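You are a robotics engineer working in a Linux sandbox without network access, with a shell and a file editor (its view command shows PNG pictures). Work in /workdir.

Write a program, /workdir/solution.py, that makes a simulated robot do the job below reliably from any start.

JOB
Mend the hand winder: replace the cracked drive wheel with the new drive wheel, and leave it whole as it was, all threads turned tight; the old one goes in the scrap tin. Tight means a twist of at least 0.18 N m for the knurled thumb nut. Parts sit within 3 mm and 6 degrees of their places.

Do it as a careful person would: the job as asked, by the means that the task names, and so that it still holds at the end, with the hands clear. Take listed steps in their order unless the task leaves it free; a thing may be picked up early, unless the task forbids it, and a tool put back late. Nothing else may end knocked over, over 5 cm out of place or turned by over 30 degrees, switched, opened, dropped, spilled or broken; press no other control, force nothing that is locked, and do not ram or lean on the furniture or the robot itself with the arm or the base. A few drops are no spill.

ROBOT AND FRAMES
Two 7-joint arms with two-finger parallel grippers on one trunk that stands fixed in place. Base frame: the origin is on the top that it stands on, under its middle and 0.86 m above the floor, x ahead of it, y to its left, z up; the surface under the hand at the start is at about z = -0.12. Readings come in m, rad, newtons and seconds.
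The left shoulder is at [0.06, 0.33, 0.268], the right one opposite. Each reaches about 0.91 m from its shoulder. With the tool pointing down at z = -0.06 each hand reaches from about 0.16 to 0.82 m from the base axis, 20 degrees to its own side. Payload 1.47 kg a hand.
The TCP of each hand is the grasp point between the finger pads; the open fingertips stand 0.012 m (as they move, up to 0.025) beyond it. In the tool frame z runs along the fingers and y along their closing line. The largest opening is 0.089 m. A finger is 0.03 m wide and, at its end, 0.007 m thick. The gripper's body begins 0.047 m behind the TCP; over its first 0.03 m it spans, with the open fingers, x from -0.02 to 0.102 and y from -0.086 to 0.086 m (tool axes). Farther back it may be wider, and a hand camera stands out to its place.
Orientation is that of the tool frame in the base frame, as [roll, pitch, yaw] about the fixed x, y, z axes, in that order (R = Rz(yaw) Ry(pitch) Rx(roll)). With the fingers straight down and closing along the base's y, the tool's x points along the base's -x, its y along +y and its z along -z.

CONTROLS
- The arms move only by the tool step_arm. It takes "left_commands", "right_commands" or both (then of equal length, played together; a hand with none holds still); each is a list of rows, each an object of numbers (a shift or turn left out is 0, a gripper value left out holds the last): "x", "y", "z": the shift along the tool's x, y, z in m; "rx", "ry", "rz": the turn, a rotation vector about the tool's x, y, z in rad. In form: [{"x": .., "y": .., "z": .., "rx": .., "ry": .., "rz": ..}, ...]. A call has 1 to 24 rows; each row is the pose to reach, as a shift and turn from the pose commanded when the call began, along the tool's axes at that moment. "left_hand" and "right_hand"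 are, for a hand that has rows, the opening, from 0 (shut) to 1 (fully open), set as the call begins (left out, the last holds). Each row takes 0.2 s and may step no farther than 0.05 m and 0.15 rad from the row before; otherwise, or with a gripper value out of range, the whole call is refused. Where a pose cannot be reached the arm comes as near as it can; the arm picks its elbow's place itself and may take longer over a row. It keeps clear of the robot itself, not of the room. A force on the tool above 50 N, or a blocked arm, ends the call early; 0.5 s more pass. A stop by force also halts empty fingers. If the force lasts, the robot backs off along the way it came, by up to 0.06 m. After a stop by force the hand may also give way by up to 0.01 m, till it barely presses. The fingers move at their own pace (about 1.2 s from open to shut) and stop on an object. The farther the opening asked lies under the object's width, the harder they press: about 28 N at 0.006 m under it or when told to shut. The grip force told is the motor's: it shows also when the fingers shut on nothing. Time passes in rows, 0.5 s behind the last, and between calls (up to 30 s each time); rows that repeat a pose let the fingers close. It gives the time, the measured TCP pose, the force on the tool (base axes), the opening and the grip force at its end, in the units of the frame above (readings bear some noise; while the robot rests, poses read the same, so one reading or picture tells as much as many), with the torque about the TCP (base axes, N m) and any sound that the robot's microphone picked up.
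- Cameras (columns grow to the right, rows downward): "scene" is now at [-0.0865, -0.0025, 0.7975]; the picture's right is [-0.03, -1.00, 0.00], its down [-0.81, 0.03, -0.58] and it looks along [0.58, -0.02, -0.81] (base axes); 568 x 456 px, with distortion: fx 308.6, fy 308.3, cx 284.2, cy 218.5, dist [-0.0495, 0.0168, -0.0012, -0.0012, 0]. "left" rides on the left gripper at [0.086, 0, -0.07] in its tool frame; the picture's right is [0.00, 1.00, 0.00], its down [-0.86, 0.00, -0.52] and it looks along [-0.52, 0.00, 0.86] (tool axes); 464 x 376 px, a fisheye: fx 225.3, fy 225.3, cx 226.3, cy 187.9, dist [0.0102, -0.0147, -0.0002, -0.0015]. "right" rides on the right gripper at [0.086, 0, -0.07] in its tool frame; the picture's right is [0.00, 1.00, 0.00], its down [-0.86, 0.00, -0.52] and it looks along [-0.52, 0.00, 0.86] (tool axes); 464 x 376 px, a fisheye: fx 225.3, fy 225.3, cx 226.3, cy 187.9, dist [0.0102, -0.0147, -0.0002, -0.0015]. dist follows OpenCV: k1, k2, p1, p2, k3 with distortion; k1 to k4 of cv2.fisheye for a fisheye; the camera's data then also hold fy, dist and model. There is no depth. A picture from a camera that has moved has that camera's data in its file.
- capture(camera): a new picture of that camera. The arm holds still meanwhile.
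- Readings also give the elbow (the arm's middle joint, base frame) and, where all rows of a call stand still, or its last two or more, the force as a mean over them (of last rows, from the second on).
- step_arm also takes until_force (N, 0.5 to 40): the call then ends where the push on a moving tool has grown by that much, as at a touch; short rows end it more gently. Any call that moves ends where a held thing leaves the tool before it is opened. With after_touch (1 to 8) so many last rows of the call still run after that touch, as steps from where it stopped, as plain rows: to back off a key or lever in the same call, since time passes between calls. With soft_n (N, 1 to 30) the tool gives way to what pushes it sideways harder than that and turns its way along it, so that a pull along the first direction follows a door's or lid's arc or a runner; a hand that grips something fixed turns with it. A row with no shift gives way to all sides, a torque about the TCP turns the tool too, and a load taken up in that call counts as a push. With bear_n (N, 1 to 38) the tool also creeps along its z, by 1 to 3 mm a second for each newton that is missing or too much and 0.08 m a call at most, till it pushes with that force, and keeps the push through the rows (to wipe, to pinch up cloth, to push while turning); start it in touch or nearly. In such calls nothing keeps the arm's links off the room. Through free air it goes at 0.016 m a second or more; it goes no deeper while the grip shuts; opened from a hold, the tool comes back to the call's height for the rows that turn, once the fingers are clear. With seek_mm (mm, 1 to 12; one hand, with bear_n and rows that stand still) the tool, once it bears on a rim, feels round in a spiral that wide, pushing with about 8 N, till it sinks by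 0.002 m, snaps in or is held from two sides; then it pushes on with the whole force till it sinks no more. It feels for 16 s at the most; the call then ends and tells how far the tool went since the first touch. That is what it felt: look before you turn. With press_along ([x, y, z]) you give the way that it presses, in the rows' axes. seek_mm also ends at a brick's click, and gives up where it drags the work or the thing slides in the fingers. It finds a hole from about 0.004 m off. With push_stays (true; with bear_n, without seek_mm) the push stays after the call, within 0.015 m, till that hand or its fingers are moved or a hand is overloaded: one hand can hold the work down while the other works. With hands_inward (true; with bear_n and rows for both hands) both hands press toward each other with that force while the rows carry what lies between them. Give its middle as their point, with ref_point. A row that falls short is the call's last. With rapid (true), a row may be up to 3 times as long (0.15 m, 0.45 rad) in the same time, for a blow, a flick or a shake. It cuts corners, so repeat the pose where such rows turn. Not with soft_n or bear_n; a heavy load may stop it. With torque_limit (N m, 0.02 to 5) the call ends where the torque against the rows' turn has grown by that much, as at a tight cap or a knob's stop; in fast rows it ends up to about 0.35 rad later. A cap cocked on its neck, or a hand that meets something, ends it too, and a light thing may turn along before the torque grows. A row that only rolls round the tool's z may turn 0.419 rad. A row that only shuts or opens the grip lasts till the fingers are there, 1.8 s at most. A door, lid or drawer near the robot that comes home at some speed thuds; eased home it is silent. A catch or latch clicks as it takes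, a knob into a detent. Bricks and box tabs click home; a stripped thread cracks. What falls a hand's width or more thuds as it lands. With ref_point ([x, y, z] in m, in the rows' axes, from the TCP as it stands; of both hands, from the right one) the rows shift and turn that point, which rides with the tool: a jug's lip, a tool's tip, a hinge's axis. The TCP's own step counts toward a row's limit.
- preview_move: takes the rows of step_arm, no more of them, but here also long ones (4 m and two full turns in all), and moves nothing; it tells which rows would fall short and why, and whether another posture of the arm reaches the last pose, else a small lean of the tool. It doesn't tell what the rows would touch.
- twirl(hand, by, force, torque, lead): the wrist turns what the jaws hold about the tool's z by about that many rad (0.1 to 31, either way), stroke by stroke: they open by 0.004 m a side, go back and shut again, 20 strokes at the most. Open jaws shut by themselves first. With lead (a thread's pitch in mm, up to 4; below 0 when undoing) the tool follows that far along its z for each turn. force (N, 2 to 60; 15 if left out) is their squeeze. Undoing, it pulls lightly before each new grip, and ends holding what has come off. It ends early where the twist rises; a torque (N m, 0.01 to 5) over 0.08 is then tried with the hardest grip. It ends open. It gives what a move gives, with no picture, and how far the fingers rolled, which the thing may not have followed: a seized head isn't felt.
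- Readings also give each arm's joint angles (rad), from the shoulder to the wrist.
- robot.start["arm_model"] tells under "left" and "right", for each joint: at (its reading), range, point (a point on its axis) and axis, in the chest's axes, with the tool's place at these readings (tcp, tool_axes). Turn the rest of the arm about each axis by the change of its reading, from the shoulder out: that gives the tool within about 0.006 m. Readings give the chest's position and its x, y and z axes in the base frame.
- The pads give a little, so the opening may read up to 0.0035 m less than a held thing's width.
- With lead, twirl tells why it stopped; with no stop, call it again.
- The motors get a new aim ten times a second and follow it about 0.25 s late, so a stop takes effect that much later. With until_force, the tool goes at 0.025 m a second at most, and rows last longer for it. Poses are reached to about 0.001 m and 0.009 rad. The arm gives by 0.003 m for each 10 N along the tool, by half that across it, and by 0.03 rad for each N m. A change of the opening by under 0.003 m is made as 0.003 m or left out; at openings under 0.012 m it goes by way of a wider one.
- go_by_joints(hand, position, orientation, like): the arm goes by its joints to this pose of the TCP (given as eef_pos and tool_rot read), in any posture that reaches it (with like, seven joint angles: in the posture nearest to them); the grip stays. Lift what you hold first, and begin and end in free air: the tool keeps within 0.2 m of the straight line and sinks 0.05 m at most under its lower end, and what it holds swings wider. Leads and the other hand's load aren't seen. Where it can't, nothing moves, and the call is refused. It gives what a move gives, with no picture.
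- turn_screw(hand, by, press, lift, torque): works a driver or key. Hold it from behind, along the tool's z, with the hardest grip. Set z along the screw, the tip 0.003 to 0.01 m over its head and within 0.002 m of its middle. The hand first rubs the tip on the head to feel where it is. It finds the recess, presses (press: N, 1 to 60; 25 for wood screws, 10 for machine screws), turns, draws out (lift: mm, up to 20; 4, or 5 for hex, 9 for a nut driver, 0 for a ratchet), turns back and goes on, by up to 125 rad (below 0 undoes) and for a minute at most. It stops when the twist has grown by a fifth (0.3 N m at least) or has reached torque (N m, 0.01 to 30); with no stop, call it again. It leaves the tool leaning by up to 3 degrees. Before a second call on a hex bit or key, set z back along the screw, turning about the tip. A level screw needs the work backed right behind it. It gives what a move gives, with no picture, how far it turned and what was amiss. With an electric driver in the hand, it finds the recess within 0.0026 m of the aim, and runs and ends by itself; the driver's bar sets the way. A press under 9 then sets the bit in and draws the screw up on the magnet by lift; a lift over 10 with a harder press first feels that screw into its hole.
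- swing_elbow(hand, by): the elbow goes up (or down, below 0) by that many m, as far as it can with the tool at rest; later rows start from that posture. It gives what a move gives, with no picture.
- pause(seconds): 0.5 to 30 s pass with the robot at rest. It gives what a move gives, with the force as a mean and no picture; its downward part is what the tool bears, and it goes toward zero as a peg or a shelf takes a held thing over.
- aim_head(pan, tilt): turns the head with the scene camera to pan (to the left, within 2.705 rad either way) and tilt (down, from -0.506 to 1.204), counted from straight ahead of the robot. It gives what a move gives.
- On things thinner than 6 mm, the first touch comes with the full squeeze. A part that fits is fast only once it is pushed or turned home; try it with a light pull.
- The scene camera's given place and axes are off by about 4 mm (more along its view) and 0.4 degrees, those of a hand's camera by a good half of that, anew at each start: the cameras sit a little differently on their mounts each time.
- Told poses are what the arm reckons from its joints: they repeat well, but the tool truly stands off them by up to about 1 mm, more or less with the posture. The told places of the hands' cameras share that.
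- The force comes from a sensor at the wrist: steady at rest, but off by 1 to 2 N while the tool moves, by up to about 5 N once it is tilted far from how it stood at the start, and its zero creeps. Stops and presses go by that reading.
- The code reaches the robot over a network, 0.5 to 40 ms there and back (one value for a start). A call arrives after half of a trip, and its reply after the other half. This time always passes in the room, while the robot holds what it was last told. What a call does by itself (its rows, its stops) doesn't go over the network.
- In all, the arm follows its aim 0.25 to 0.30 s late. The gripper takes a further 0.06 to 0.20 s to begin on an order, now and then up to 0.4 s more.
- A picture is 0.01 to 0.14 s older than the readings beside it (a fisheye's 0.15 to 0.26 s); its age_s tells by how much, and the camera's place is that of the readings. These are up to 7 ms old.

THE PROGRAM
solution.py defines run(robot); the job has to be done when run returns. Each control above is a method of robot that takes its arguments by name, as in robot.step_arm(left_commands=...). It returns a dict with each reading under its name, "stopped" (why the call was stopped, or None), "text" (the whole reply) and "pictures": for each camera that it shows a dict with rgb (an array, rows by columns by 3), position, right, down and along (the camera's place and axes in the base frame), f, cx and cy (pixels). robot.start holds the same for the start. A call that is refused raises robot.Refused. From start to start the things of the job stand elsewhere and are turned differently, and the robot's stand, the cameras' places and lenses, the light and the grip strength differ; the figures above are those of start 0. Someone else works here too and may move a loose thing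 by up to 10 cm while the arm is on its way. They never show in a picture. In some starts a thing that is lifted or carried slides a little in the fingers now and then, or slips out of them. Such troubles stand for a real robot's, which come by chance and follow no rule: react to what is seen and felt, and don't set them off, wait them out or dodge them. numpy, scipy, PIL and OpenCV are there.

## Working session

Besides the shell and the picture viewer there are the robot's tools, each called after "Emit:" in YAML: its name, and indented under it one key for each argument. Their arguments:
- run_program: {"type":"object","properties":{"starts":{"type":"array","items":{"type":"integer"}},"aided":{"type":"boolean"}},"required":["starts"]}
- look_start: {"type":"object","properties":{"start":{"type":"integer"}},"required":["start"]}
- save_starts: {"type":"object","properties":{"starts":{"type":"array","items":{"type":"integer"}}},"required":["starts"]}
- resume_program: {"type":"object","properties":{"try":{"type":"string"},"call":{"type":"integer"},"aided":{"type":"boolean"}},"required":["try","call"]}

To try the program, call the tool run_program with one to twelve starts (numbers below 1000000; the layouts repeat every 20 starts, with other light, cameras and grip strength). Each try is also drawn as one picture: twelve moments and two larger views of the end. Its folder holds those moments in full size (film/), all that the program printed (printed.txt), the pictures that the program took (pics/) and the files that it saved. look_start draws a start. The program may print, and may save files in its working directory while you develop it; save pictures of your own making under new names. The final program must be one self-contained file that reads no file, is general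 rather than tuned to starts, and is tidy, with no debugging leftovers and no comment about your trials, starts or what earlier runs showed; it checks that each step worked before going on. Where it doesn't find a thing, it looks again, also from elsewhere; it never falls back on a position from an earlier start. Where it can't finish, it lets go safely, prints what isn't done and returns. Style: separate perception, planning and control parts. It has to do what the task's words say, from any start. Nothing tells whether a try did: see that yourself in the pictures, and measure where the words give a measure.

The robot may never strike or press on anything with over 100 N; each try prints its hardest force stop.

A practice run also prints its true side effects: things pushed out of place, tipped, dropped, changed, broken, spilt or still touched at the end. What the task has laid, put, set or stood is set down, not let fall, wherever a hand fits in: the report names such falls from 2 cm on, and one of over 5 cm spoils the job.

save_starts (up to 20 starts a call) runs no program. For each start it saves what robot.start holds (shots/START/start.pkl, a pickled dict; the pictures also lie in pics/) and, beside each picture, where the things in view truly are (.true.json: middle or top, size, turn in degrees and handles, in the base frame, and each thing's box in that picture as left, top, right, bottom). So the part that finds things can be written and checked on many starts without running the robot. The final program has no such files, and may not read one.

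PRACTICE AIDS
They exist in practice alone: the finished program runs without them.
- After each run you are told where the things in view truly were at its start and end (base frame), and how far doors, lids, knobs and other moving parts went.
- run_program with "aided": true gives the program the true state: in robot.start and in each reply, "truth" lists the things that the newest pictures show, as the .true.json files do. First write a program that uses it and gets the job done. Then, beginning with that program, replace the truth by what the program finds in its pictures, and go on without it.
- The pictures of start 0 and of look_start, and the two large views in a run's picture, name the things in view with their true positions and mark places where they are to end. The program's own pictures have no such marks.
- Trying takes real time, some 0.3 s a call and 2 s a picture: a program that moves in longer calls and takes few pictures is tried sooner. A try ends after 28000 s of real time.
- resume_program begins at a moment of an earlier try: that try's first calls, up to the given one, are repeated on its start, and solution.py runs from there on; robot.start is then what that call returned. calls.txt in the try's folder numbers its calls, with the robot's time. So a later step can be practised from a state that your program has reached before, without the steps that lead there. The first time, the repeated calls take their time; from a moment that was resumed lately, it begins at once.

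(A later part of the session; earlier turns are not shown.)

Emit:
run_program:
  starts: [71,72,73,74,75,76,77,78,79]

```text
start 71: the program ran to its end; ended at 877 s after 497 calls; force stops 0; side effects: none; picture: runs/033_start71/film.png
truly, at the start (base frame, m): large flywheel middle [0.568, -0.129, -0.07], turned 90.0 degrees; drive wheel middle [0.669, 0.028, -0.086], turned 54.0 degrees; bridge plate middle [0.568, -0.1, -0.068], turned 90.0 degrees; winding core middle [0.568, -0.072, -0.031], turned 90.0 degrees; knurled thumb nut middle [0.568, -0.19, -0.056], turned 90.0 degrees; knurled thumb nut middle [0.568, -0.01, -0.056], turned 90.0 degrees; hand crank middle [0.568, -0.129, -0.043], turned 90.0 degrees; cracked drive wheel middle [0.568, -0.072, -0.068], turned 90.0 degrees; scrap tin top [0.493, 0.15, -0.108], turned 90.0 degrees; hand winder leaflet middle [0.304, -0.095, 0.013], turned 90.0 degrees; scrap tin middle [0.493, 0.15, -0.098], turned 90.0 degrees; winder base middle [0.568, -0.1, -0.083], turned 90.0 degrees; mending board middle [0.578, -0.1, -0.116], turned 90.0 degrees; blue napkin middle [0.486, -0.525, -0.1], its own corners [[0.562, -0.591, -0.116], [0.571, -0.444, -0.114], [0.407, -0.441, -0.116], [0.404, -0.609, -0.098]], 41% lying open; napkin tray middle [0.573, -0.525, -0.1], turned 90.0 degrees
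truly, at the end (base frame, m): large flywheel middle [0.568, -0.129, -0.07], turned 90.0 degrees; drive wheel middle [0.568, -0.071, -0.068], turned -36.0 degrees; bridge plate middle [0.568, -0.099, -0.068], turned 89.0 degrees; winding core middle [0.568, -0.071, -0.031], turned 90.0 degrees; knurled thumb nut middle [0.567, -0.19, -0.056], turned -35.0 degrees; knurled thumb nut middle [0.568, -0.01, -0.056], turned 75.0 degrees; hand crank middle [0.568, -0.129, -0.043], turned 90.0 degrees; cracked drive wheel middle [0.494, 0.149, -0.082], turned -45.0 degrees; scrap tin top [0.493, 0.15, -0.108], turned 90.0 degrees; blue napkin middle [0.486, -0.525, -0.1], its own corners [[0.562, -0.591, -0.116], [0.571, -0.444, -0.114], [0.407, -0.441, -0.116], [0.404, -0.609, -0.098]], 41% lying open; napkin tray middle [0.573, -0.525, -0.1], turned 90.0 degrees
The winder is mended.
[497] end

start 72: the program ran to its end; ended at 857 s after 507 calls; force stops 0; side effects: none; picture: runs/033_start72/film.png
truly, at the start (base frame, m): large flywheel middle [0.568, -0.129, -0.07], turned 90.0 degrees; drive wheel middle [0.597, 0.083, -0.086], turned 168.0 degrees; bridge plate middle [0.568, -0.1, -0.068], turned 90.0 degrees; winding core middle [0.568, -0.072, -0.031], turned 90.0 degrees; knurled thumb nut middle [0.568, -0.19, -0.056], turned 90.0 degrees; knurled thumb nut middle [0.568, -0.01, -0.056], turned 90.0 degrees; hand crank middle [0.568, -0.129, -0.043], turned 90.0 degrees; scrap tin top [0.493, 0.15, -0.108], turned 90.0 degrees; scrap tin middle [0.493, 0.15, -0.098], turned 90.0 degrees; hand winder leaflet middle [0.308, -0.1, 0.013], turned 90.0 degrees; winder base middle [0.568, -0.1, -0.083], turned 90.0 degrees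; mending board middle [0.578, -0.1, -0.116], turned 90.0 degrees; blue napkin middle [0.486, -0.525, -0.1], its own corners [[0.562, -0.591, -0.116], [0.571, -0.444, -0.114], [0.407, -0.441, -0.116], [0.404, -0.609, -0.098]], 41% lying open; napkin tray middle [0.573, -0.525, -0.1], turned 90.0 degrees; red napkin middle [0.663, -0.522, -0.098], its own corners [[0.742, -0.609, -0.116], [0.723, -0.441, -0.099], [0.577, -0.445, -0.114], [0.582, -0.602, -0.116]], 40% lying open
truly, at the end (base frame, m): large flywheel middle [0.569, -0.128, -0.07], turned 90.0 degrees; drive wheel middle [0.568, -0.071, -0.068], turned 168.0 degrees; bridge plate middle [0.569, -0.099, -0.068], turned 90.0 degrees; winding core middle [0.569, -0.071, -0.031], turned 89.0 degrees; knurled thumb nut middle [0.568, -0.19, -0.056], turned -26.0 degrees; knurled thumb nut middle [0.568, -0.01, -0.056], turned 67.0 degrees; hand crank middle [0.569, -0.128, -0.043], turned 91.0 degrees; cracked drive wheel middle [0.492, 0.15, -0.082], turned -44.0 degrees; scrap tin top [0.493, 0.15, -0.108], turned 90.0 degrees; blue napkin middle [0.486, -0.525, -0.1], its own corners [[0.562, -0.591, -0.116], [0.571, -0.444, -0.114], [0.407, -0.441, -0.116], [0.404, -0.609, -0.098]], 41% lying open; napkin tray middle [0.573, -0.525, -0.1], turned 90.0 degrees
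The winder is mended.
[507] end

start 73: the program ran to its end; ended at 834 s after 476 calls; force stops 0; side effects: none; picture: runs/033_start73/film.png
truly, at the start (base frame, m): large flywheel middle [0.332, 0.129, 0.05], turned -90.0 degrees; drive wheel middle [0.15, -0.128, 0.031], turned -160.0 degrees; bridge plate middle [0.332, 0.1, 0.052], turned -90.0 degrees; winding core middle [0.332, 0.072, 0.089], turned -90.0 degrees; knurled thumb nut middle [0.332, 0.19, 0.064], turned -90.0 degrees; knurled thumb nut middle [0.332, 0.01, 0.064], turned -90.0 degrees; hand crank middle [0.332, 0.129, 0.077], turned -90.0 degrees; scrap tin top [0.407, -0.15, 0.012], turned -90.0 degrees; scrap tin middle [0.407, -0.15, 0.022], turned -90.0 degrees; blue napkin middle [0.414, 0.525, 0.02], its own corners [[0.337, 0.591, 0.004], [0.329, 0.444, 0.006], [0.492, 0.441, 0.004], [0.495, 0.609, 0.022]], 41% lying open; winder base middle [0.332, 0.1, 0.037], turned -90.0 degrees; hand winder leaflet middle [0.592, 0.1, 0.133], turned -90.0 degrees; mending board middle [0.322, 0.1, 0.004], turned -90.0 degrees; napkin tray middle [0.327, 0.525, 0.02], turned -90.0 degrees; red napkin middle [0.237, 0.522, 0.022], its own corners [[0.157, 0.609, 0.004], [0.177, 0.441, 0.021], [0.323, 0.445, 0.006], [0.317, 0.602, 0.004]], 40% lying open
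truly, at the end (base frame, m): large flywheel middle [0.333, 0.13, 0.05], turned -90.0 degrees; bridge plate middle [0.333, 0.1, 0.052], turned -90.0 degrees; winding core middle [0.333, 0.071, 0.089], turned -90.0 degrees; knurled thumb nut middle [0.332, 0.191, 0.064], turned 110.0 degrees; knurled thumb nut middle [0.332, 0.011, 0.064], turned -94.0 degrees; hand crank middle [0.333, 0.13, 0.077], turned -89.0 degrees; cracked drive wheel middle [0.409, -0.152, 0.038], turned 0.0 degrees; scrap tin top [0.407, -0.15, 0.012], turned -90.0 degrees; blue napkin middle [0.414, 0.525, 0.02], its own corners [[0.337, 0.591, 0.004], [0.329, 0.444, 0.006], [0.492, 0.441, 0.004], [0.495, 0.609, 0.022]], 41% lying open; napkin tray middle [0.327, 0.525, 0.02], turned -90.0 degrees; red napkin middle [0.237, 0.522, 0.022], its own corners [[0.157, 0.609, 0.004], [0.177, 0.441, 0.021], [0.323, 0.445, 0.006], [0.317, 0.602, 0.004]], 40% lying open
The winder is mended.
[476] end

start 74: the program ran to its end; ended at 1104 s after 617 calls; force stops 0; side effects: none; picture: runs/033_start74/film.png
truly, at the start (base frame, m): large flywheel middle [0.568, -0.129, -0.07], turned 90.0 degrees; drive wheel middle [0.724, 0.064, -0.086], turned -61.0 degrees; bridge plate middle [0.568, -0.1, -0.068], turned 90.0 degrees; winding core middle [0.568, -0.071, -0.031], turned 90.0 degrees; knurled thumb nut middle [0.568, -0.19, -0.056], turned 90.0 degrees; knurled thumb nut middle [0.568, -0.01, -0.056], turned 90.0 degrees; hand crank middle [0.568, -0.129, -0.043], turned 90.0 degrees; cracked drive wheel middle [0.568, -0.071, -0.068], turned 90.0 degrees; scrap tin top [0.552, 0.126, -0.108], turned 151.0 degrees; hand winder leaflet middle [0.308,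 -0.1, 0.013], turned 90.0 degrees; scrap tin middle [0.552, 0.126, -0.098], turned 151.0 degrees; winder base middle [0.568, -0.1, -0.083], turned 90.0 degrees; mending board middle [0.578, -0.1, -0.116], turned 90.0 degrees; blue napkin middle [0.486, -0.525, -0.1], its own corners [[0.563, -0.591, -0.116], [0.571, -0.444, -0.114], [0.408, -0.441, -0.116], [0.404, -0.609, -0.098]], 41% lying open
truly, at the end (base frame, m): large flywheel middle [0.568, -0.128, -0.07], turned 90.0 degrees; drive wheel middle [0.568, -0.071, -0.068], turned -151.0 degrees; bridge plate middle [0.568, -0.099, -0.068], turned 89.0 degrees; winding core middle [0.568, -0.07, -0.031], turned 90.0 degrees; knurled thumb nut middle [0.568, -0.19, -0.056], turned 67.0 degrees; knurled thumb nut middle [0.568, -0.01, -0.056], turned 85.0 degrees; hand crank middle [0.568, -0.128, -0.043], turned 90.0 degrees; cracked drive wheel middle [0.554, 0.127, -0.082], turned 91.0 degrees; scrap tin top [0.552, 0.126, -0.108], turned 151.0 degrees; blue napkin middle [0.486, -0.525, -0.1], its own corners [[0.563, -0.591, -0.116], [0.571, -0.444, -0.114], [0.408, -0.441, -0.116], [0.404, -0.609, -0.098]], 41% lying open; napkin tray middle [0.573, -0.525, -0.1], turned 90.0 degrees
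Trouble as I tried to take off the thumb nut by the crank: the thumb nut by the crank slipped out of the fingers
Trouble as I tried to put on the hand crank: the fingers did not close on the hand crank
The winder is mended.
[617] end

start 75: the program ran to its end; ended at 837 s after 490 calls; force stops 0; side effects: none; picture: runs/033_start75/film.png
truly, at the start (base frame, m): large flywheel middle [0.568, -0.129, -0.07], turned 90.0 degrees; drive wheel middle [0.672, -0.012, -0.086], turned -108.0 degrees; bridge plate middle [0.568, -0.1, -0.068], turned 90.0 degrees; winding core middle [0.568, -0.072, -0.031], turned 90.0 degrees; knurled thumb nut middle [0.568, -0.19, -0.056], turned 90.0 degrees; knurled thumb nut middle [0.568, -0.01, -0.056], turned 90.0 degrees; hand crank middle [0.568, -0.129, -0.043], turned 90.0 degrees; cracked drive wheel middle [0.568, -0.072, -0.068], turned 90.0 degrees; scrap tin top [0.493, 0.15, -0.108], turned 90.0 degrees; hand winder leaflet middle [0.305, -0.09, 0.013], turned 90.0 degrees; scrap tin middle [0.493, 0.15, -0.098], turned 90.0 degrees; winder base middle [0.568, -0.1, -0.083], turned 90.0 degrees; mending board middle [0.578, -0.1, -0.116], turned 90.0 degrees; blue napkin middle [0.486, -0.525, -0.1], its own corners [[0.562, -0.591, -0.116], [0.571, -0.444, -0.114], [0.407, -0.441, -0.116], [0.404, -0.609, -0.098]], 41% lying open
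truly, at the end (base frame, m): large flywheel middle [0.568, -0.13, -0.07], turned 90.0 degrees; drive wheel middle [0.568, -0.072, -0.068], turned -19.0 degrees; bridge plate middle [0.568, -0.1, -0.068], turned 90.0 degrees; winding core middle [0.568, -0.072, -0.031], turned 90.0 degrees; knurled thumb nut middle [0.568, -0.191, -0.056], turned 67.0 degrees; knurled thumb nut middle [0.568, -0.011, -0.056], turned 103.0 degrees; hand crank middle [0.568, -0.13, -0.043], turned 91.0 degrees; cracked drive wheel middle [0.492, 0.151, -0.082], turned -45.0 degrees; scrap tin top [0.493, 0.15, -0.108], turned 90.0 degrees; blue napkin middle [0.486, -0.525, -0.1], its own corners [[0.562, -0.591, -0.116], [0.571, -0.444, -0.114], [0.407, -0.441, -0.116], [0.404, -0.609, -0.098]], 41% lying open; napkin tray middle [0.573, -0.525, -0.1], turned 90.0 degrees
Trouble as I tried to put on the thumb nut by the core: the fingers did not close on the thumb nut by the core
The winder is mended.
[490] end

start 76: the program ran to its end; ended at 937 s after 551 calls; force stops 0; side effects: none; picture: runs/033_start76/film.png
truly, at the start (base frame, m): large flywheel middle [0.568, -0.129, -0.07], turned 90.0 degrees; drive wheel middle [0.601, 0.133, -0.086], turned 72.0 degrees; bridge plate middle [0.568, -0.1, -0.068], turned 90.0 degrees; winding core middle [0.568, -0.071, -0.031], turned 90.0 degrees; knurled thumb nut middle [0.568, -0.19, -0.056], turned 90.0 degrees; knurled thumb nut middle [0.568, -0.01, -0.056], turned 90.0 degrees; hand crank middle [0.568, -0.129, -0.043], turned 90.0 degrees; cracked drive wheel middle [0.568, -0.071, -0.068], turned 90.0 degrees; scrap tin top [0.493, 0.15, -0.108], turned 90.0 degrees; hand winder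 leaflet middle [0.302, -0.047, 0.013], turned 91.0 degrees; winder base middle [0.568, -0.1, -0.083], turned 90.0 degrees; scrap tin middle [0.493, 0.15, -0.098], turned 90.0 degrees; mending board middle [0.578, -0.1, -0.116], turned 90.0 degrees; blue napkin middle [0.486, -0.525, -0.1], its own corners [[0.563, -0.591, -0.116], [0.571, -0.444, -0.114], [0.408, -0.441, -0.116], [0.404, -0.609, -0.098]], 41% lying open; napkin tray middle [0.573, -0.525, -0.1], turned 90.0 degrees; red napkin middle [0.663, -0.522, -0.098], its own corners [[0.743, -0.609, -0.116], [0.723, -0.441, -0.099], [0.577, -0.445, -0.114], [0.583, -0.602, -0.116]], 40% lying open
truly, at the end (base frame, m): large flywheel middle [0.568, -0.128, -0.07], turned 90.0 degrees; drive wheel middle [0.568, -0.071, -0.068], turned 72.0 degrees; bridge plate middle [0.568, -0.099, -0.068], turned 90.0 degrees; winding core middle [0.568, -0.07, -0.031], turned 90.0 degrees; knurled thumb nut middle [0.568, -0.19, -0.056], turned -175.0 degrees; knurled thumb nut middle [0.568, -0.01, -0.056], turned -138.0 degrees; hand crank middle [0.568, -0.128, -0.043], turned 91.0 degrees; cracked drive wheel middle [0.492, 0.151, -0.082], turned -152.0 degrees; scrap tin top [0.493, 0.15, -0.108], turned 90.0 degrees; blue napkin middle [0.486, -0.525, -0.1], its own corners [[0.563, -0.591, -0.116], [0.571, -0.444, -0.114], [0.408, -0.441, -0.116], [0.404, -0.609, -0.098]], 41% lying open; napkin tray middle [0.573, -0.525, -0.1], turned 90.0 degrees
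Trouble as I tried to put the cracked drive wheel in the scrap tin: the cracked drive wheel slipped out of the fingers
The winder is mended.
[551] end

start 77: the program ran to its end; ended at 823 s after 463 calls; force stops 0; side effects: none; picture: runs/033_start77/film.png
truly, at the start (base frame, m): large flywheel middle [0.332, 0.129, 0.05], turned -90.0 degrees; drive wheel middle [0.188, -0.128, 0.034], turned 99.0 degrees; bridge plate middle [0.332, 0.1, 0.052], turned -90.0 degrees; winding core middle [0.332, 0.071, 0.089], turned -90.0 degrees; knurled thumb nut middle [0.332, 0.19, 0.064], turned -90.0 degrees; knurled thumb nut middle [0.332, 0.01, 0.064], turned -90.0 degrees; hand crank middle [0.332, 0.129, 0.077], turned -90.0 degrees; scrap tin top [0.407, -0.15, 0.012], turned -90.0 degrees; scrap tin middle [0.407, -0.15, 0.022], turned -90.0 degrees; hand winder leaflet middle [0.592, 0.1, 0.133], turned -90.0 degrees; blue napkin middle [0.414, 0.525, 0.02], its own corners [[0.337, 0.591, 0.004], [0.329, 0.444, 0.006], [0.492, 0.441, 0.004], [0.496, 0.609, 0.022]], 41% lying open; winder base middle [0.332, 0.1, 0.037], turned -90.0 degrees; napkin tray middle [0.327, 0.525, 0.02], turned -90.0 degrees; mending board middle [0.322, 0.1, 0.004], turned -90.0 degrees; red napkin middle [0.237, 0.522, 0.022], its own corners [[0.157, 0.609, 0.004], [0.177, 0.441, 0.021], [0.323, 0.445, 0.006], [0.317, 0.602, 0.004]], 40% lying open
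truly, at the end (base frame, m): large flywheel middle [0.333, 0.129, 0.05], turned -90.0 degrees; bridge plate middle [0.333, 0.1, 0.052], turned -90.0 degrees; winding core middle [0.333, 0.071, 0.089], turned -90.0 degrees; knurled thumb nut middle [0.332, 0.191, 0.064], turned -17.0 degrees; knurled thumb nut middle [0.333, 0.011, 0.064], turned -88.0 degrees; hand crank middle [0.333, 0.129, 0.077], turned -91.0 degrees; cracked drive wheel middle [0.408, -0.151, 0.038], turned -89.0 degrees; scrap tin top [0.407, -0.15, 0.012], turned -90.0 degrees; blue napkin middle [0.414, 0.525, 0.02], its own corners [[0.337, 0.591, 0.004], [0.329, 0.444, 0.006], [0.492, 0.441, 0.004], [0.496, 0.609, 0.022]], 41% lying open; napkin tray middle [0.327, 0.525, 0.02], turned -90.0 degrees; red napkin middle [0.237, 0.522, 0.022], its own corners [[0.157, 0.609, 0.004], [0.177, 0.441, 0.021], [0.323, 0.445, 0.006], [0.317, 0.602, 0.004]], 40% lying open
The winder is mended.
[463] end

start 78: the program ran to its end; ended at 884 s after 520 calls; force stops 0; side effects: none; picture: runs/033_start78/film.png
truly, at the start (base frame, m): large flywheel middle [0.332, 0.129, 0.05], turned -90.0 degrees; drive wheel middle [0.237, 0.006, 0.034], turned -153.0 degrees; bridge plate middle [0.332, 0.1, 0.052], turned -90.0 degrees; winding core middle [0.332, 0.071, 0.089], turned -90.0 degrees; knurled thumb nut middle [0.332, 0.19, 0.064], turned -90.0 degrees; knurled thumb nut middle [0.332, 0.01, 0.064], turned -90.0 degrees; hand crank middle [0.332, 0.129, 0.077], turned -90.0 degrees; scrap tin top [0.407, -0.15, 0.012], turned -90.0 degrees; scrap tin middle [0.407, -0.15, 0.022], turned -90.0 degrees; winder base middle [0.332, 0.1, 0.037], turned -90.0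 degrees; mending board middle [0.322, 0.1, 0.004], turned -90.0 degrees; hand winder leaflet middle [0.597, 0.134, 0.133], turned -89.0 degrees; blue napkin middle [0.414, 0.525, 0.02], its own corners [[0.337, 0.591, 0.004], [0.329, 0.444, 0.006], [0.492, 0.441, 0.004], [0.496, 0.609, 0.022]], 41% lying open; napkin tray middle [0.327, 0.525, 0.02], turned -90.0 degrees; red napkin middle [0.237, 0.522, 0.022], its own corners [[0.157, 0.609, 0.004], [0.177, 0.441, 0.021], [0.323, 0.445, 0.006], [0.317, 0.602, 0.004]], 40% lying open
truly, at the end (base frame, m): large flywheel middle [0.332, 0.13, 0.05], turned -90.0 degrees; drive wheel middle [0.332, 0.072, 0.052], turned 147.0 degrees; bridge plate middle [0.332, 0.1, 0.052], turned -90.0 degrees; winding core middle [0.332, 0.072, 0.089], turned -90.0 degrees; knurled thumb nut middle [0.331, 0.191, 0.064], turned -161.0 degrees; knurled thumb nut middle [0.332, 0.011, 0.064], turned -93.0 degrees; hand crank middle [0.332, 0.13, 0.077], turned -89.0 degrees; cracked drive wheel middle [0.408, -0.15, 0.038], turned 0.0 degrees; scrap tin top [0.407, -0.15, 0.012], turned -90.0 degrees; blue napkin middle [0.414, 0.525, 0.02], its own corners [[0.337, 0.591, 0.004], [0.329, 0.444, 0.006], [0.492, 0.441, 0.004], [0.496, 0.609, 0.022]], 41% lying open; napkin tray middle [0.327, 0.525, 0.02], turned -90.0 degrees; red napkin middle [0.237, 0.522, 0.022], its own corners [[0.157, 0.609, 0.004], [0.177, 0.441, 0.021], [0.323, 0.445, 0.006], [0.317, 0.602, 0.004]], 40% lying open
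The winder is mended.
[520] end

start 79: the program ran to its end; ended at 882 s after 494 calls; force stops 0; side effects: none; picture: runs/033_start79/film.png
truly, at the start (base frame, m): large flywheel middle [0.568, -0.129, -0.07], turned 90.0 degrees; drive wheel middle [0.723, 0.162, -0.086], turned 32.0 degrees; bridge plate middle [0.568, -0.1, -0.068], turned 90.0 degrees; winding core middle [0.568, -0.072, -0.031], turned 90.0 degrees; knurled thumb nut middle [0.568, -0.19, -0.056], turned 90.0 degrees; knurled thumb nut middle [0.568, -0.01, -0.056], turned 90.0 degrees; hand crank middle [0.568, -0.129, -0.043], turned 90.0 degrees; scrap tin top [0.493, 0.15, -0.108], turned 90.0 degrees; scrap tin middle [0.493, 0.15, -0.098], turned 90.0 degrees; winder base middle [0.568, -0.1, -0.083], turned 90.0 degrees; mending board middle [0.578, -0.1, -0.116], turned 90.0 degrees; hand winder leaflet middle [0.3, -0.093, 0.013], turned 90.0 degrees; blue napkin middle [0.486, -0.525, -0.1], its own corners [[0.562, -0.591, -0.116], [0.571, -0.444, -0.114], [0.407, -0.441, -0.116], [0.404, -0.609, -0.098]], 41% lying open; napkin tray middle [0.573, -0.525, -0.1], turned 90.0 degrees; red napkin middle [0.663, -0.522, -0.098], its own corners [[0.742, -0.609, -0.116], [0.723, -0.441, -0.099], [0.577, -0.445, -0.114], [0.582, -0.602, -0.116]], 40% lying open
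truly, at the end (base frame, m): large flywheel middle [0.568, -0.129, -0.07], turned 90.0 degrees; drive wheel middle [0.568, -0.072, -0.068], turned -58.0 degrees; bridge plate middle [0.568, -0.1, -0.068], turned 90.0 degrees; winding core middle [0.568, -0.072, -0.031], turned 90.0 degrees; knurled thumb nut middle [0.568, -0.19, -0.056], turned 57.0 degrees; knurled thumb nut middle [0.568, -0.01, -0.056], turned 84.0 degrees; hand crank middle [0.568, -0.129, -0.043], turned 90.0 degrees; cracked drive wheel middle [0.493, 0.15, -0.082], turned -45.0 degrees; scrap tin top [0.493, 0.15, -0.108], turned 90.0 degrees; blue napkin middle [0.486, -0.525, -0.1], its own corners [[0.562, -0.591, -0.116], [0.571, -0.444, -0.114], [0.407, -0.441, -0.116], [0.404, -0.609, -0.098]], 41% lying open; napkin tray middle [0.573, -0.525, -0.1], turned 90.0 degrees
The winder is mended.
[494] end
```

```bash
cd /workdir && cat build.sh && ls src runs | tail -70 && wc -l src/*.py && python ev.py 033 | tail -40; grep -c "torque asked" runs/033_*/steps.txt
```

```text
#!/bin/bash
cd /workdir
if [ "$1" = final ]; then cat src/[a-x]_*.py > solution.py; else cat src/[a-y]_*.py > solution.py; fi
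python -m pyflakes solution.py 2>/dev/null | head; python -c "import ast;ast.parse(open('solution.py').read())"; wc -l solution.py
018_start12
018_start18
018_start2
018_start4
018_start5
018_start6
018_start8
019_start4
019_start5
020_start0
020_start19
020_start5
020_start9
021_start21
021_start22
021_start25
021_start29
021_start33
021_start34
022_start21
023_start21
024_start33
025_start29
026_start34
027_start22
028_start29
029_start22
030_start40
030_start41
030_start42
030_start43
030_start44
030_start45
030_start46
030_start47
030_start48
030_start49
031_start50
031_start51
031_start52
031_start53
031_start54
031_start55
031_start56
031_start57
031_start58
031_start59
032_start70
033_start71
033_start72
033_start73
033_start74
033_start75
033_start76
033_start77
033_start78
033_start79

src:
a_head.py
b_shapes.py
c_cam.py
d_fit.py
dc.py
e_find.py
f_bench.py
g_plan.py
h_arm.py
i_job.py
y_debug.py
    96 src/a_head.py
   234 src/b_shapes.py
   120 src/c_cam.py
   120 src/d_fit.py
   126 src/dc.py
   165 src/e_find.py
   248 src/f_bench.py
   315 src/g_plan.py
   111 src/h_arm.py
   486 src/i_job.py
    94 src/y_debug.py
  2115 total
033_start71 
033_start72 348 miss
033_start73 
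033_start74 390 slide bridge plate [0.1, -0.2, 2.5] [-3.8, -1.2, 1.6]; 417 slide thumb nut by the crank [-0.0, -0.2, -2.9] [0.3, -1.8, 0.2]
033_start75 
033_start76 216 slide bridge plate [-0.0, 0.0, 4.2] [2.0, 1.8, 1.1]; 332 miss; 502 slide hand crank [-0.1, -0.0, 0.2] [0.5, 3.2, -77.3]
033_start77 128 slide thumb nut by the crank [1.2, 0.1, -1.6] [0.1, -1.9, 0.1]
033_start78 133 slide thumb nut by the crank [1.1, -0.1, -1.7] [0.2, -2.4, 0.2]; 315 miss; 322 miss; 329 miss; 336 miss; 343 miss; 350 miss; 357 miss; 364 miss
033_start79 
runs/033_start71/steps.txt:2
runs/033_start72/steps.txt:2
runs/033_start73/steps.txt:2
runs/033_start74/steps.txt:2
runs/033_start75/steps.txt:2
runs/033_start76/steps.txt:2
runs/033_start77/steps.txt:2
runs/033_start78/steps.txt:2
runs/033_start79/steps.txt:2
```

```bash
cd /workdir && cat src/a_head.py src/b_shapes.py src/c_cam.py
```

```text
"""Mend the hand winder: swap its cracked drive wheel for the new one.

The winder comes apart in the reverse of its leaflet's order (core, crank, thumb nuts,
bridge plate, drive wheel) and goes together again in the leaflet's order.  The file has
five parts: shapes, perception, planning, control and the job itself.  Units are m, rad,
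N and s; a pose is a 4 x 4 matrix in the base frame unless its name says otherwise.
"""
from dataclasses import dataclass, replace
from enum import Enum, auto
from functools import cache, cached_property
from itertools import product

import cv2
import numpy as np
from scipy import ndimage
from scipy.spatial.transform import Rotation

UP = np.array([0.0, 0.0, 1.0])


class Trouble(Exception):
    """A step did not work out."""


def wrap(angle):
    return (angle + np.pi) % (2 * np.pi) - np.pi


def unit(v):
    return v / np.maximum(np.linalg.norm(v, axis=-1, keepdims=True), 1e-12)


def turn(rotvec):
    return Rotation.from_rotvec(rotvec).as_matrix()


def rotvec(matrix):
    return Rotation.from_matrix(matrix).as_rotvec()


def circle(count):
    return np.arange(count) * 2 * np.pi / count


def lattice(radius, spacing):
    """Level shifts that cover a square about the origin."""
    steps = np.arange(-round(radius / spacing), round(radius / spacing) + 1) * spacing
    return np.array([(x, y, 0.0) for x in steps for y in steps])


def best_first(scored):
    """The things of (score, thing) pairs, by falling score."""
    return [thing for _, thing in sorted(scored, key=lambda pair: -pair[0])]


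def frame(position=(0, 0, 0), axes=None):
    pose = np.eye(4)
    pose[:3, 3] = position
    if axes is not None:
        pose[:3, :3] = axes
    return pose


def upright(position, yaw=0.0):
    return frame(position, turn(UP * yaw))


def inverse(pose):
    return frame(-pose[:3, :3].T @ pose[:3, 3], pose[:3, :3].T)


def apply(pose, points):
    return np.asarray(points) @ pose[:3, :3].T + pose[:3, 3]


def shifted(pose, by):
    return frame(pose[:3, 3] + by, pose[:3, :3])


def nudged(pose, step, axes):
    """The pose shifted by step[:3] and turned in place by step[3:], in another pose's axes."""
    shift, spin = step.reshape(2, 3) @ axes[:3, :3].T
    return frame(pose[:3, 3] + shift, turn(spin) @ pose[:3, :3])


def yaw_of(pose):
    return np.arctan2(pose[1, 0], pose[0, 0])


def lean_of(pose):
    return np.arccos(np.clip(pose[2, 2], -1, 1))


def apart(a, b):
    """Level distance between two poses."""
    return np.linalg.norm(a[:2, 3] - b[:2, 3])


# ======================================================================================
# Shapes
# ======================================================================================

@dataclass
class Solid:
    """An upright prism on a rounded rectangle; with no `half` sizes it is a cylinder."""
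    colour: str
    radius: float
    bottom: float
    top: float
    fillets: tuple = (0.0, 0.001)   # radii of its lower and upper edge
    at: tuple = (0.0, 0.0)
    half: tuple = None
    holes: tuple = ()               # (x, radius) of round holes on the prism's middle line
    taper: float = 0.0              # how much smaller the radius is at the top

    def outline(self):
        """Points round the prism and its holes, each with the normal of its wall."""
        straight = np.array(self.half) - self.radius if self.half else np.zeros(2)
        count = int(np.clip(self.radius / 0.0012, 4, 18)) * 4
        angles = (np.arange(count) + 0.5) * 2 * np.pi / count
        normals = [np.c_[np.cos(angles), np.sin(angles)]]
        points = [normals[0] * self.radius + np.sign(normals[0]) * straight]
        for k in (0, 1) if self.half else ():
            n = max(2, round(straight[1 - k] / 0.0015))
            for side in (-1, 1):
                wall, run = np.eye(2)[k] * side, np.eye(2)[1 - k] * straight[1 - k]
                points.append(wall * self.half[k] + np.outer(np.linspace(-1, 1, n), run))
                normals.append(np.tile(wall, (n, 1)))
        for x, radius in self.holes:
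            points.append([x, 0] + normals[0] * radius)
            normals.append(-normals[0])
        return np.vstack(points) + self.at, np.vstack(normals)

    def probes(self):
        """A few points just inside the prism, and a few a little outside it."""
        xy, wall = self.outline()
        some = np.linspace(0, len(xy) - 1, 20 if self.half else 7).astype(int)
        low, middle, high = np.linspace(self.bottom, self.top, 9)[[1, 4, 7]]
        return [np.array([(*point, z) for point in (xy + out * wall)[some] for z in levels])
                for out, levels in ((-0.002 - self.taper, (low, high)), (0.008, (middle,)))]

    def contour(self, eye, creases=False):
        """Where the prism's surface turns away from the eye: points and outward normals.

        With `creases` also the edges between an end and a wall that both face the eye.
        """
        xy, wall = self.outline()
        facing = np.sum(wall * (eye[:2] - xy), axis=1) > 0
        wall = np.c_[wall, np.zeros(len(wall))]
        points, normals = [], []
        for z, way, fillet, inset in ((self.bottom, -1, self.fillets[0], 0),
                                      (self.top, 1, self.fillets[1], self.taper)):
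            end_facing = way * (eye[2] - z) > 0
            on = (facing != end_facing) | (creases and end_facing)
            rim = np.c_[xy[on], np.full(on.sum(), z)] - inset * wall[on]
            between = wall[on] + way * UP
            out = unit(np.cross(np.cross(UP, wall[on]), rim - eye))
            out *= np.sign(np.sum(out * between, axis=1, keepdims=True))
            crease = (facing & end_facing)[on, None]
            points.append(rim + fillet * (np.where(crease, unit(between), out) - between))
            normals.append(out)
        to_eye = eye[:2] - self.at
        if not self.half and np.linalg.norm(to_eye) > 1.1 * self.radius:
            zs = np.arange(self.bottom + self.fillets[0], self.top - self.fillets[1], 0.0015)
            radii = np.interp(zs, [self.bottom, self.top], [self.radius, self.radius - self.taper])
            for side in (-1, 1):
                a = np.arctan2(*to_eye[::-1]) + side * np.arccos(self.radius / np.linalg.norm(to_eye))
                out = np.array([np.cos(a), np.sin(a), 0])
                points.append([*self.at, 0] + np.outer(radii, out) + np.outer(zs, UP))
                normals.append(np.tile(out, (len(zs), 1)))
        return np.vstack(points), np.vstack(normals)

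    def hit(self, eye, rays):
        """How far along each ray from the eye the prism begins; infinite on a miss."""
        eye = eye - [*self.at, 0]
        rays = np.where(np.abs(rays) < 1e-9, 1e-9, rays)

        def between(k, low, high):
            a, b = (low - eye[k]) / rays[:, k], (high - eye[k]) / rays[:, k]
            return np.minimum(a, b), np.maximum(a, b)

        spans = [between(2, self.bottom, self.top)]
        if self.half:
            spans += [between(k, -self.half[k], self.half[k]) for k in (0, 1)]
        else:
            level = np.sum(rays[:, :2] ** 2, axis=1)
            middle = -(rays[:, :2] @ eye[:2]) / level
            reach = middle ** 2 - (eye[:2] @ eye[:2] - self.radius ** 2) / level
            reach = np.sign(reach) * np.sqrt(np.abs(reach))
            spans.append((middle - reach, middle + reach))
        near, far = np.max([s[0] for s in spans], axis=0), np.min([s[1] for s in spans], axis=0)
        solid = (near < far) & (near > 0)
        for x, radius in self.holes:
            ends = [eye[:2] + rays[:, :2] * t[:, None] - [x, 0] for t in (near, far)]
            solid &= np.maximum(*(np.linalg.norm(e, axis=1) for e in ends)) > radius
        return np.where(solid, near, np.inf)

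    def beside(self, points):
        """How far each point lies outside the prism's footprint; below 0 inside it."""
        straight = np.array(self.half) - self.radius if self.half else 0
        outside = np.maximum(np.abs(points[..., :2] - self.at) - straight, 0)
        side = np.linalg.norm(outside, axis=-1) - self.radius
        for x, radius in self.holes:
            side = np.maximum(side, radius - np.linalg.norm(points[..., :2] - [x, 0], axis=-1))
        return side

    def distance(self, points):
        """How far each point lies outside the prism; below 0 inside it."""
        side, end = self.beside(points), np.maximum(points[..., 2] - self.top, self.bottom - points[..., 2])
        return np.hypot(np.maximum(side, 0), np.maximum(end, 0)) + np.minimum(np.maximum(side, end), 0)


AXLE, POST = 0.0288, 0.09     # from the winder's middle; its x points to the flywheel

BASE = [Solid("blue", 0.004, 0, 0.016, (0.005, 0.0038), half=(0.1075, 0.0499)),
        *[Solid("blue", 0.008, 0.016, 0.040, at=(x, 0)) for x in (-POST, POST)],
        *[Solid("grey", 0.003, 0.040, 0.057, at=(x, 0)) for x in (-POST, POST)],
        Solid("grey", 0.0108, 0.016, 0.018, (0, 0), (-AXLE, 0)),
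        Solid("grey", 0.004, 0.018, 0.045, (0, 0.002), (-AXLE, 0)),
        Solid("grey", 0.0379, 0.030, 0.032, (0.001, 0.001), (AXLE, 0)),
        Solid("grey", 0.0078, 0.032, 0.065, (0, 0.003), (AXLE, 0))]
SHAFT = [Solid("brass", 0.012, 0.014, 0.0145, (0, 0)), Solid("brass", 0.0081, 0.0145, 0.052, (0, 0.004))]
OLD_WHEEL = [Solid("dark", 0.019, 0, 0.014, (0.002, 0.002)), *SHAFT]
NEW_WHEEL = [Solid("red", 0.019, 0, 0.014, (0.002, 0.002)), *SHAFT]
PLATE = [Solid("cream", 0.012, 0, 0.008, (0, 0), half=(0.105, 0.022),
               holes=((-POST, 0.0041), (-AXLE, 0.0091), (AXLE, 0.0091), (POST, 0.0041)))]
NUT = [Solid("brass", 0.0132, 0.004, 0.016, (0.002, 0.002)), Solid("brass", 0.008, 0, 0.004, (0, 0))]
CRANK = [Solid("dark", 0.0269, 0, 0.014, (0.002, 0.0032)), Solid("dark", 0.012, 0.014, 0.020),
         Solid("brown", 0.0057, 0.014, 0.038, (0, 0.0026), (0.0207, 0))]
CORE = [Solid("brass", 0.0219, 0, 0.0037, (0.0005, 0.0005)),
        Solid("brass", 0.0152, 0.0037, 0.062, (0, 0.0028), taper=0.0026)]
TIN_RIM = [Solid("grey", 0.012, 0.026, 0.028, (0, 0), half=(0.054, 0.054))]    # by which it is known
TIN = [Solid("grey", 0.012, 0, 0.004, half=(0.054, 0.054)),
       *[Solid("grey", 0.001, 0, 0.028, at=(x, 0), half=(0.001, 0.05)) for x in (-0.053, 0.053)],
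       *[Solid("grey", 0.001, 0, 0.028, at=(0, y), half=(0.05, 0.001)) for y in (-0.053, 0.053)]]
BOARD_HALF, BOARD_THICK = np.array([0.32, 0.16]), 0.008
BOARD = [Solid("grey", 0.002, -0.0001, 0, (0, 0), half=(0.3125, 0.1525))]    # inside its red border


class State(Enum):
    SEATED = auto()      # on its place on the winder
    LOOSE = auto()       # standing by itself, or held
    FALLEN = auto()      # lying so that it has to be stood up before it can be used
    LOST = auto()
    SCRAPPED = auto()


@dataclass(eq=False)
class Part:
    """A part of the winder: how it is made and taken, and where it is now."""
    name: str
    solids: list
    seat: np.ndarray           # its pose in the winder's frame
    width: float               # between the fingers
    tips: float                # how far above its foot the fingertips take it
    rim: float                 # how far above its seat it meets what it goes on
    slim: bool = False         # it can be taken with a leaning hand
    pull: float = 10           # the most that it may take to draw it off
    keeps_turn: bool = True    # it has to go back turned as it was
    state: State = State.SEATED
    pose: np.ndarray = None
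    in_hand: np.ndarray = None    # its pose in the tool's frame while it is held
    looks: np.ndarray = None      # the same as the hand's camera alone makes it out
    missed: tuple = ()            # tool poses that have failed to pick it up since it fell

    @property
    def seated(self):
        return self.state is State.SEATED

    @cached_property
    def trunk(self):
        """Its main solid, by which it is held."""
        return max(self.solids, key=lambda s: s.radius * (s.top - s.bottom) ** 2)

    @property
    def middle(self):
        return UP * (self.trunk.bottom + self.trunk.top) / 2

    @cached_property
    def corners(self):
        """Points round the lower and upper edges of its solids."""
        return np.array([(x, y, z) for s in self.solids for x, y in s.outline()[0][::4]
                         for z in (s.bottom, s.top)])

    @cached_property
    def skin(self):
        """Points all over its solids."""
        points = []
        for s in self.solids:
            levels = np.linspace(s.bottom, s.top, int((s.top - s.bottom) / 0.004) + 2)
            points += [(x, y, z) for x, y in s.outline()[0][::2] for z in levels]
            grid = lattice(max(s.half or [s.radius]), 0.005) + [*s.at, 0]
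            points += [(x, y, z) for x, y, _ in grid[s.beside(grid) < 0] for z in (s.bottom, s.top)]
        return np.array(points)

    def on_seat(self):
        """Its solids in the winder's frame."""
        x, y, z = self.seat[:3, 3]
        return [replace(s, bottom=s.bottom + z, top=s.top + z, at=(s.at[0] + x, s.at[1] + y))
                for s in self.solids]


def winder_parts():
    drive = dict(seat=frame((-AXLE, 0, 0.018)), width=0.016, tips=0.025, rim=0.027, slim=True,
                 keeps_turn=False)
    nut = dict(solids=NUT, width=0.026, tips=0.003, rim=0.009, pull=7, keeps_turn=False)
    return dict(
        core=Part("winding core", CORE, frame((-AXLE, 0, 0.050)), 0.029, 0.024, 0.020, slim=True),
        crank=Part("hand crank", CRANK, frame((AXLE, 0, 0.050)), 0.054, 0.002, 0.015, pull=22),
        nut_a=Part("thumb nut by the crank", seat=frame((POST, 0, 0.048)), **nut),
        nut_b=Part("thumb nut by the core", seat=frame((-POST, 0, 0.048)), **nut),
        plate=Part("bridge plate", PLATE, frame((0, 0, 0.040)), 0.044, 0.001, 0.030),
        old=Part("cracked drive wheel", OLD_WHEEL, **drive),
        new=Part("new drive wheel", NEW_WHEEL, state=State.LOST, **drive))


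def fingertip(gap):
    """How far the fingertips stand beyond the TCP at this opening."""
    return np.interp(gap, [0, 0.026, 0.044, 0.054, 0.07, 0.089],
                     [0.0243, 0.0248, 0.0234, 0.022, 0.0185, 0.012])


def finger_solids(gap):
    """Both fingers in the tool's frame: the thin ends, the thicker middles, the linkages."""
    tip = fingertip(gap)
    return [Solid("dark", 0.001, back, front, at=(0, side * (gap + thick - 0.002) / 2),
                  half=(0.016, thick / 2))
            for side in (-1, 1)
            for thick, back, front in ((0.010, tip - 0.02, tip + 0.001),
                                       (0.017, tip - 0.04, tip - 0.016), (0.05, -0.07, tip - 0.038))]


# ======================================================================================
# Perception
# ======================================================================================

def ramp(value, low, high):
    return np.clip((value - low) / (high - low), 0, 1)


def camera_pose(picture):
    axes = np.column_stack([picture[k] for k in ("right", "down", "along")])
    return frame(picture["position"], turn(rotvec(axes)))


class View:
    """One picture with its lens.  A hand's `camera` pose is given in the frame of its `tool`."""

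    def __init__(self, picture, tool=None, camera=None, gap=None):
        self.rgb = picture["rgb"].astype(np.float32)
        self.focal = np.array([picture["f"], picture.get("fy", picture["f"])])
        self.middle = np.array([picture["cx"], picture["cy"]])
        self.dist = np.array(picture.get("dist", np.zeros(5)), float)
        self.fisheye = picture.get("model") == "fisheye"
        self.told = camera_pose(picture) if tool is None else tool @ camera
        self.pose, self.tool, self.gap = self.told, tool, gap

    def remount(self, mount):
        """Correct a hand camera's pose by its mount's error: a shift and turn in tool axes."""
        self.pose = nudged(self.told, mount, self.tool)
        return self

    @property
    def eye(self):
        return self.pose[:3, 3]

    def project(self, points):
        local = (np.asarray(points) - self.eye) @ self.pose[:3, :3]
        if self.fisheye:
            off_axis = np.maximum(np.linalg.norm(local[..., :2], axis=-1), 1e-9)
            angle = np.arctan2(off_axis, local[..., 2])
            bent = angle * np.polyval([*self.dist[3::-1], 1], angle ** 2)
            return local[..., :2] * (bent / off_axis)[..., None] * self.focal + self.middle
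        x, y = (np.clip(local[..., k] / np.maximum(local[..., 2], 1e-6), -2, 2) for k in (0, 1))
        k1, k2, p1, p2, k3 = self.dist
        r2 = x * x + y * y
        scale = np.polyval([k3, k2, k1, 1], r2)
        return np.stack([x * scale + 2 * p1 * x * y + p2 * (r2 + 2 * x * x),
                         y * scale + 2 * p2 * x * y + p1 * (r2 + 2 * y * y)], -1) * self.focal + self.middle

    def rays(self, pixels):
        flat = (np.asarray(pixels, float).reshape(-1, 2) - self.middle) / self.focal
        if self.fisheye:
            bent = np.maximum(np.linalg.norm(flat, axis=1), 1e-9)
            angle = bent
            for _ in range(4):
                angle = bent / np.polyval([*self.dist[3::-1], 1], angle ** 2)
            local = np.c_[flat * (np.sin(angle) / bent)[:, None], np.cos(angle)]
        else:
            flat = cv2.undistortPoints(flat[:, None], np.eye(3), self.dist)[:, 0]
            local = unit(np.c_[flat, np.ones(len(flat))])
        return local @ self.pose[:3, :3].T

    def on_level(self, pixels, z):
        rays = self.rays(pixels)
        return self.eye + rays * ((z - self.eye[2]) / np.minimum(rays[:, 2], -1e-3))[:, None]

    def shows(self, pixels):
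        """Which pixels lie well inside the picture, and off the gripper's own body."""
        rows, columns = self.rgb.shape[:2]
        inside = np.all((pixels > 4) & (pixels < [columns - 5, rows - 5]), axis=-1)
        if self.fisheye:
            flat = (pixels - self.middle) / self.focal
            inside &= (np.linalg.norm(flat, axis=-1) < 0.98) & (flat[..., 1] < 0.53)
        return inside

    def fingers(self):
        """The hand's own fingers, as bodies that hide things from its camera."""
        return [] if self.tool is None else [Body(finger_solids(self.gap), self.tool)]

    def sample(self, image, pixels):
        """The image's values at pixel places given in an array of any shape."""
        places = np.moveaxis(pixels[..., ::-1], -1, 0)
        planes = np.moveaxis(np.atleast_3d(image), -1, 0)
        return np.stack([ndimage.map_coordinates(p, places, order=1, mode="nearest") for p in planes], -1)

    @cached_property
    def likeness(self):
        """For each of the parts' colours, how like it each pixel is (0 to 1)."""
        red, green, blue = np.moveaxis(np.log(cv2.GaussianBlur(self.rgb, (0, 0), 0.7) + 8), -1, 0)
        warm, yellow = red - green, green - blue
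        for within in (0.25, 0.15, 0.1):    # take the light's own cast from what is nearly grey
            plain = (np.hypot(warm, yellow) < within) & (green > 4.3) & (red < 5.53)
            if plain.sum() > 500:
                warm, yellow = warm - np.median(warm[plain]), yellow - np.median(yellow[plain])
        grey = ramp(np.hypot(warm, yellow), 0.38, 0.2)
        return {"blue": ramp(-warm - yellow, 0.15, 0.35) * ramp(yellow, -0.55, -0.35),
                "red": ramp(warm, 0.32, 0.55),
                "brass": ramp(yellow - warm, 0.08, 0.28) * ramp(yellow, 0.15, 0.35),
                "brown": ramp(warm, 0.12, 0.3),
                "dark": grey * ramp(green - np.percentile(green, 70), -0.25, -0.6),
                "cream": grey * (0.5 + 0.5 * ramp(yellow, 0.02, 0.055)),
                "grey": grey}

    @cached_property
    def edges(self):
        """For each of eight directions, how clear an edge across it lies near each pixel."""
        smooth = np.sqrt(cv2.GaussianBlur(self.rgb, (0, 0), 0.8))
        down, right = np.gradient(smooth, axis=(0, 1))
        maps = []
        for angle in np.arange(8) * np.pi / 8:
            across = np.linalg.norm(np.cos(angle) * right + np.sin(angle) * down, axis=2)
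            along = np.linalg.norm(np.cos(angle) * down - np.sin(angle) * right, axis=2)
            maps.append(cv2.GaussianBlur(ramp(across - along, 0.05, 0.5), (0, 0), 0.8))
        return np.array(maps)

    @cached_property
    def rough_edges(self):
        """The same for a coarse search, with each edge spread over a few pixels."""
        return ndimage.gaussian_filter(ndimage.maximum_filter(self.edges, (1, 3, 3)), (0, 1.5, 1.5))
```

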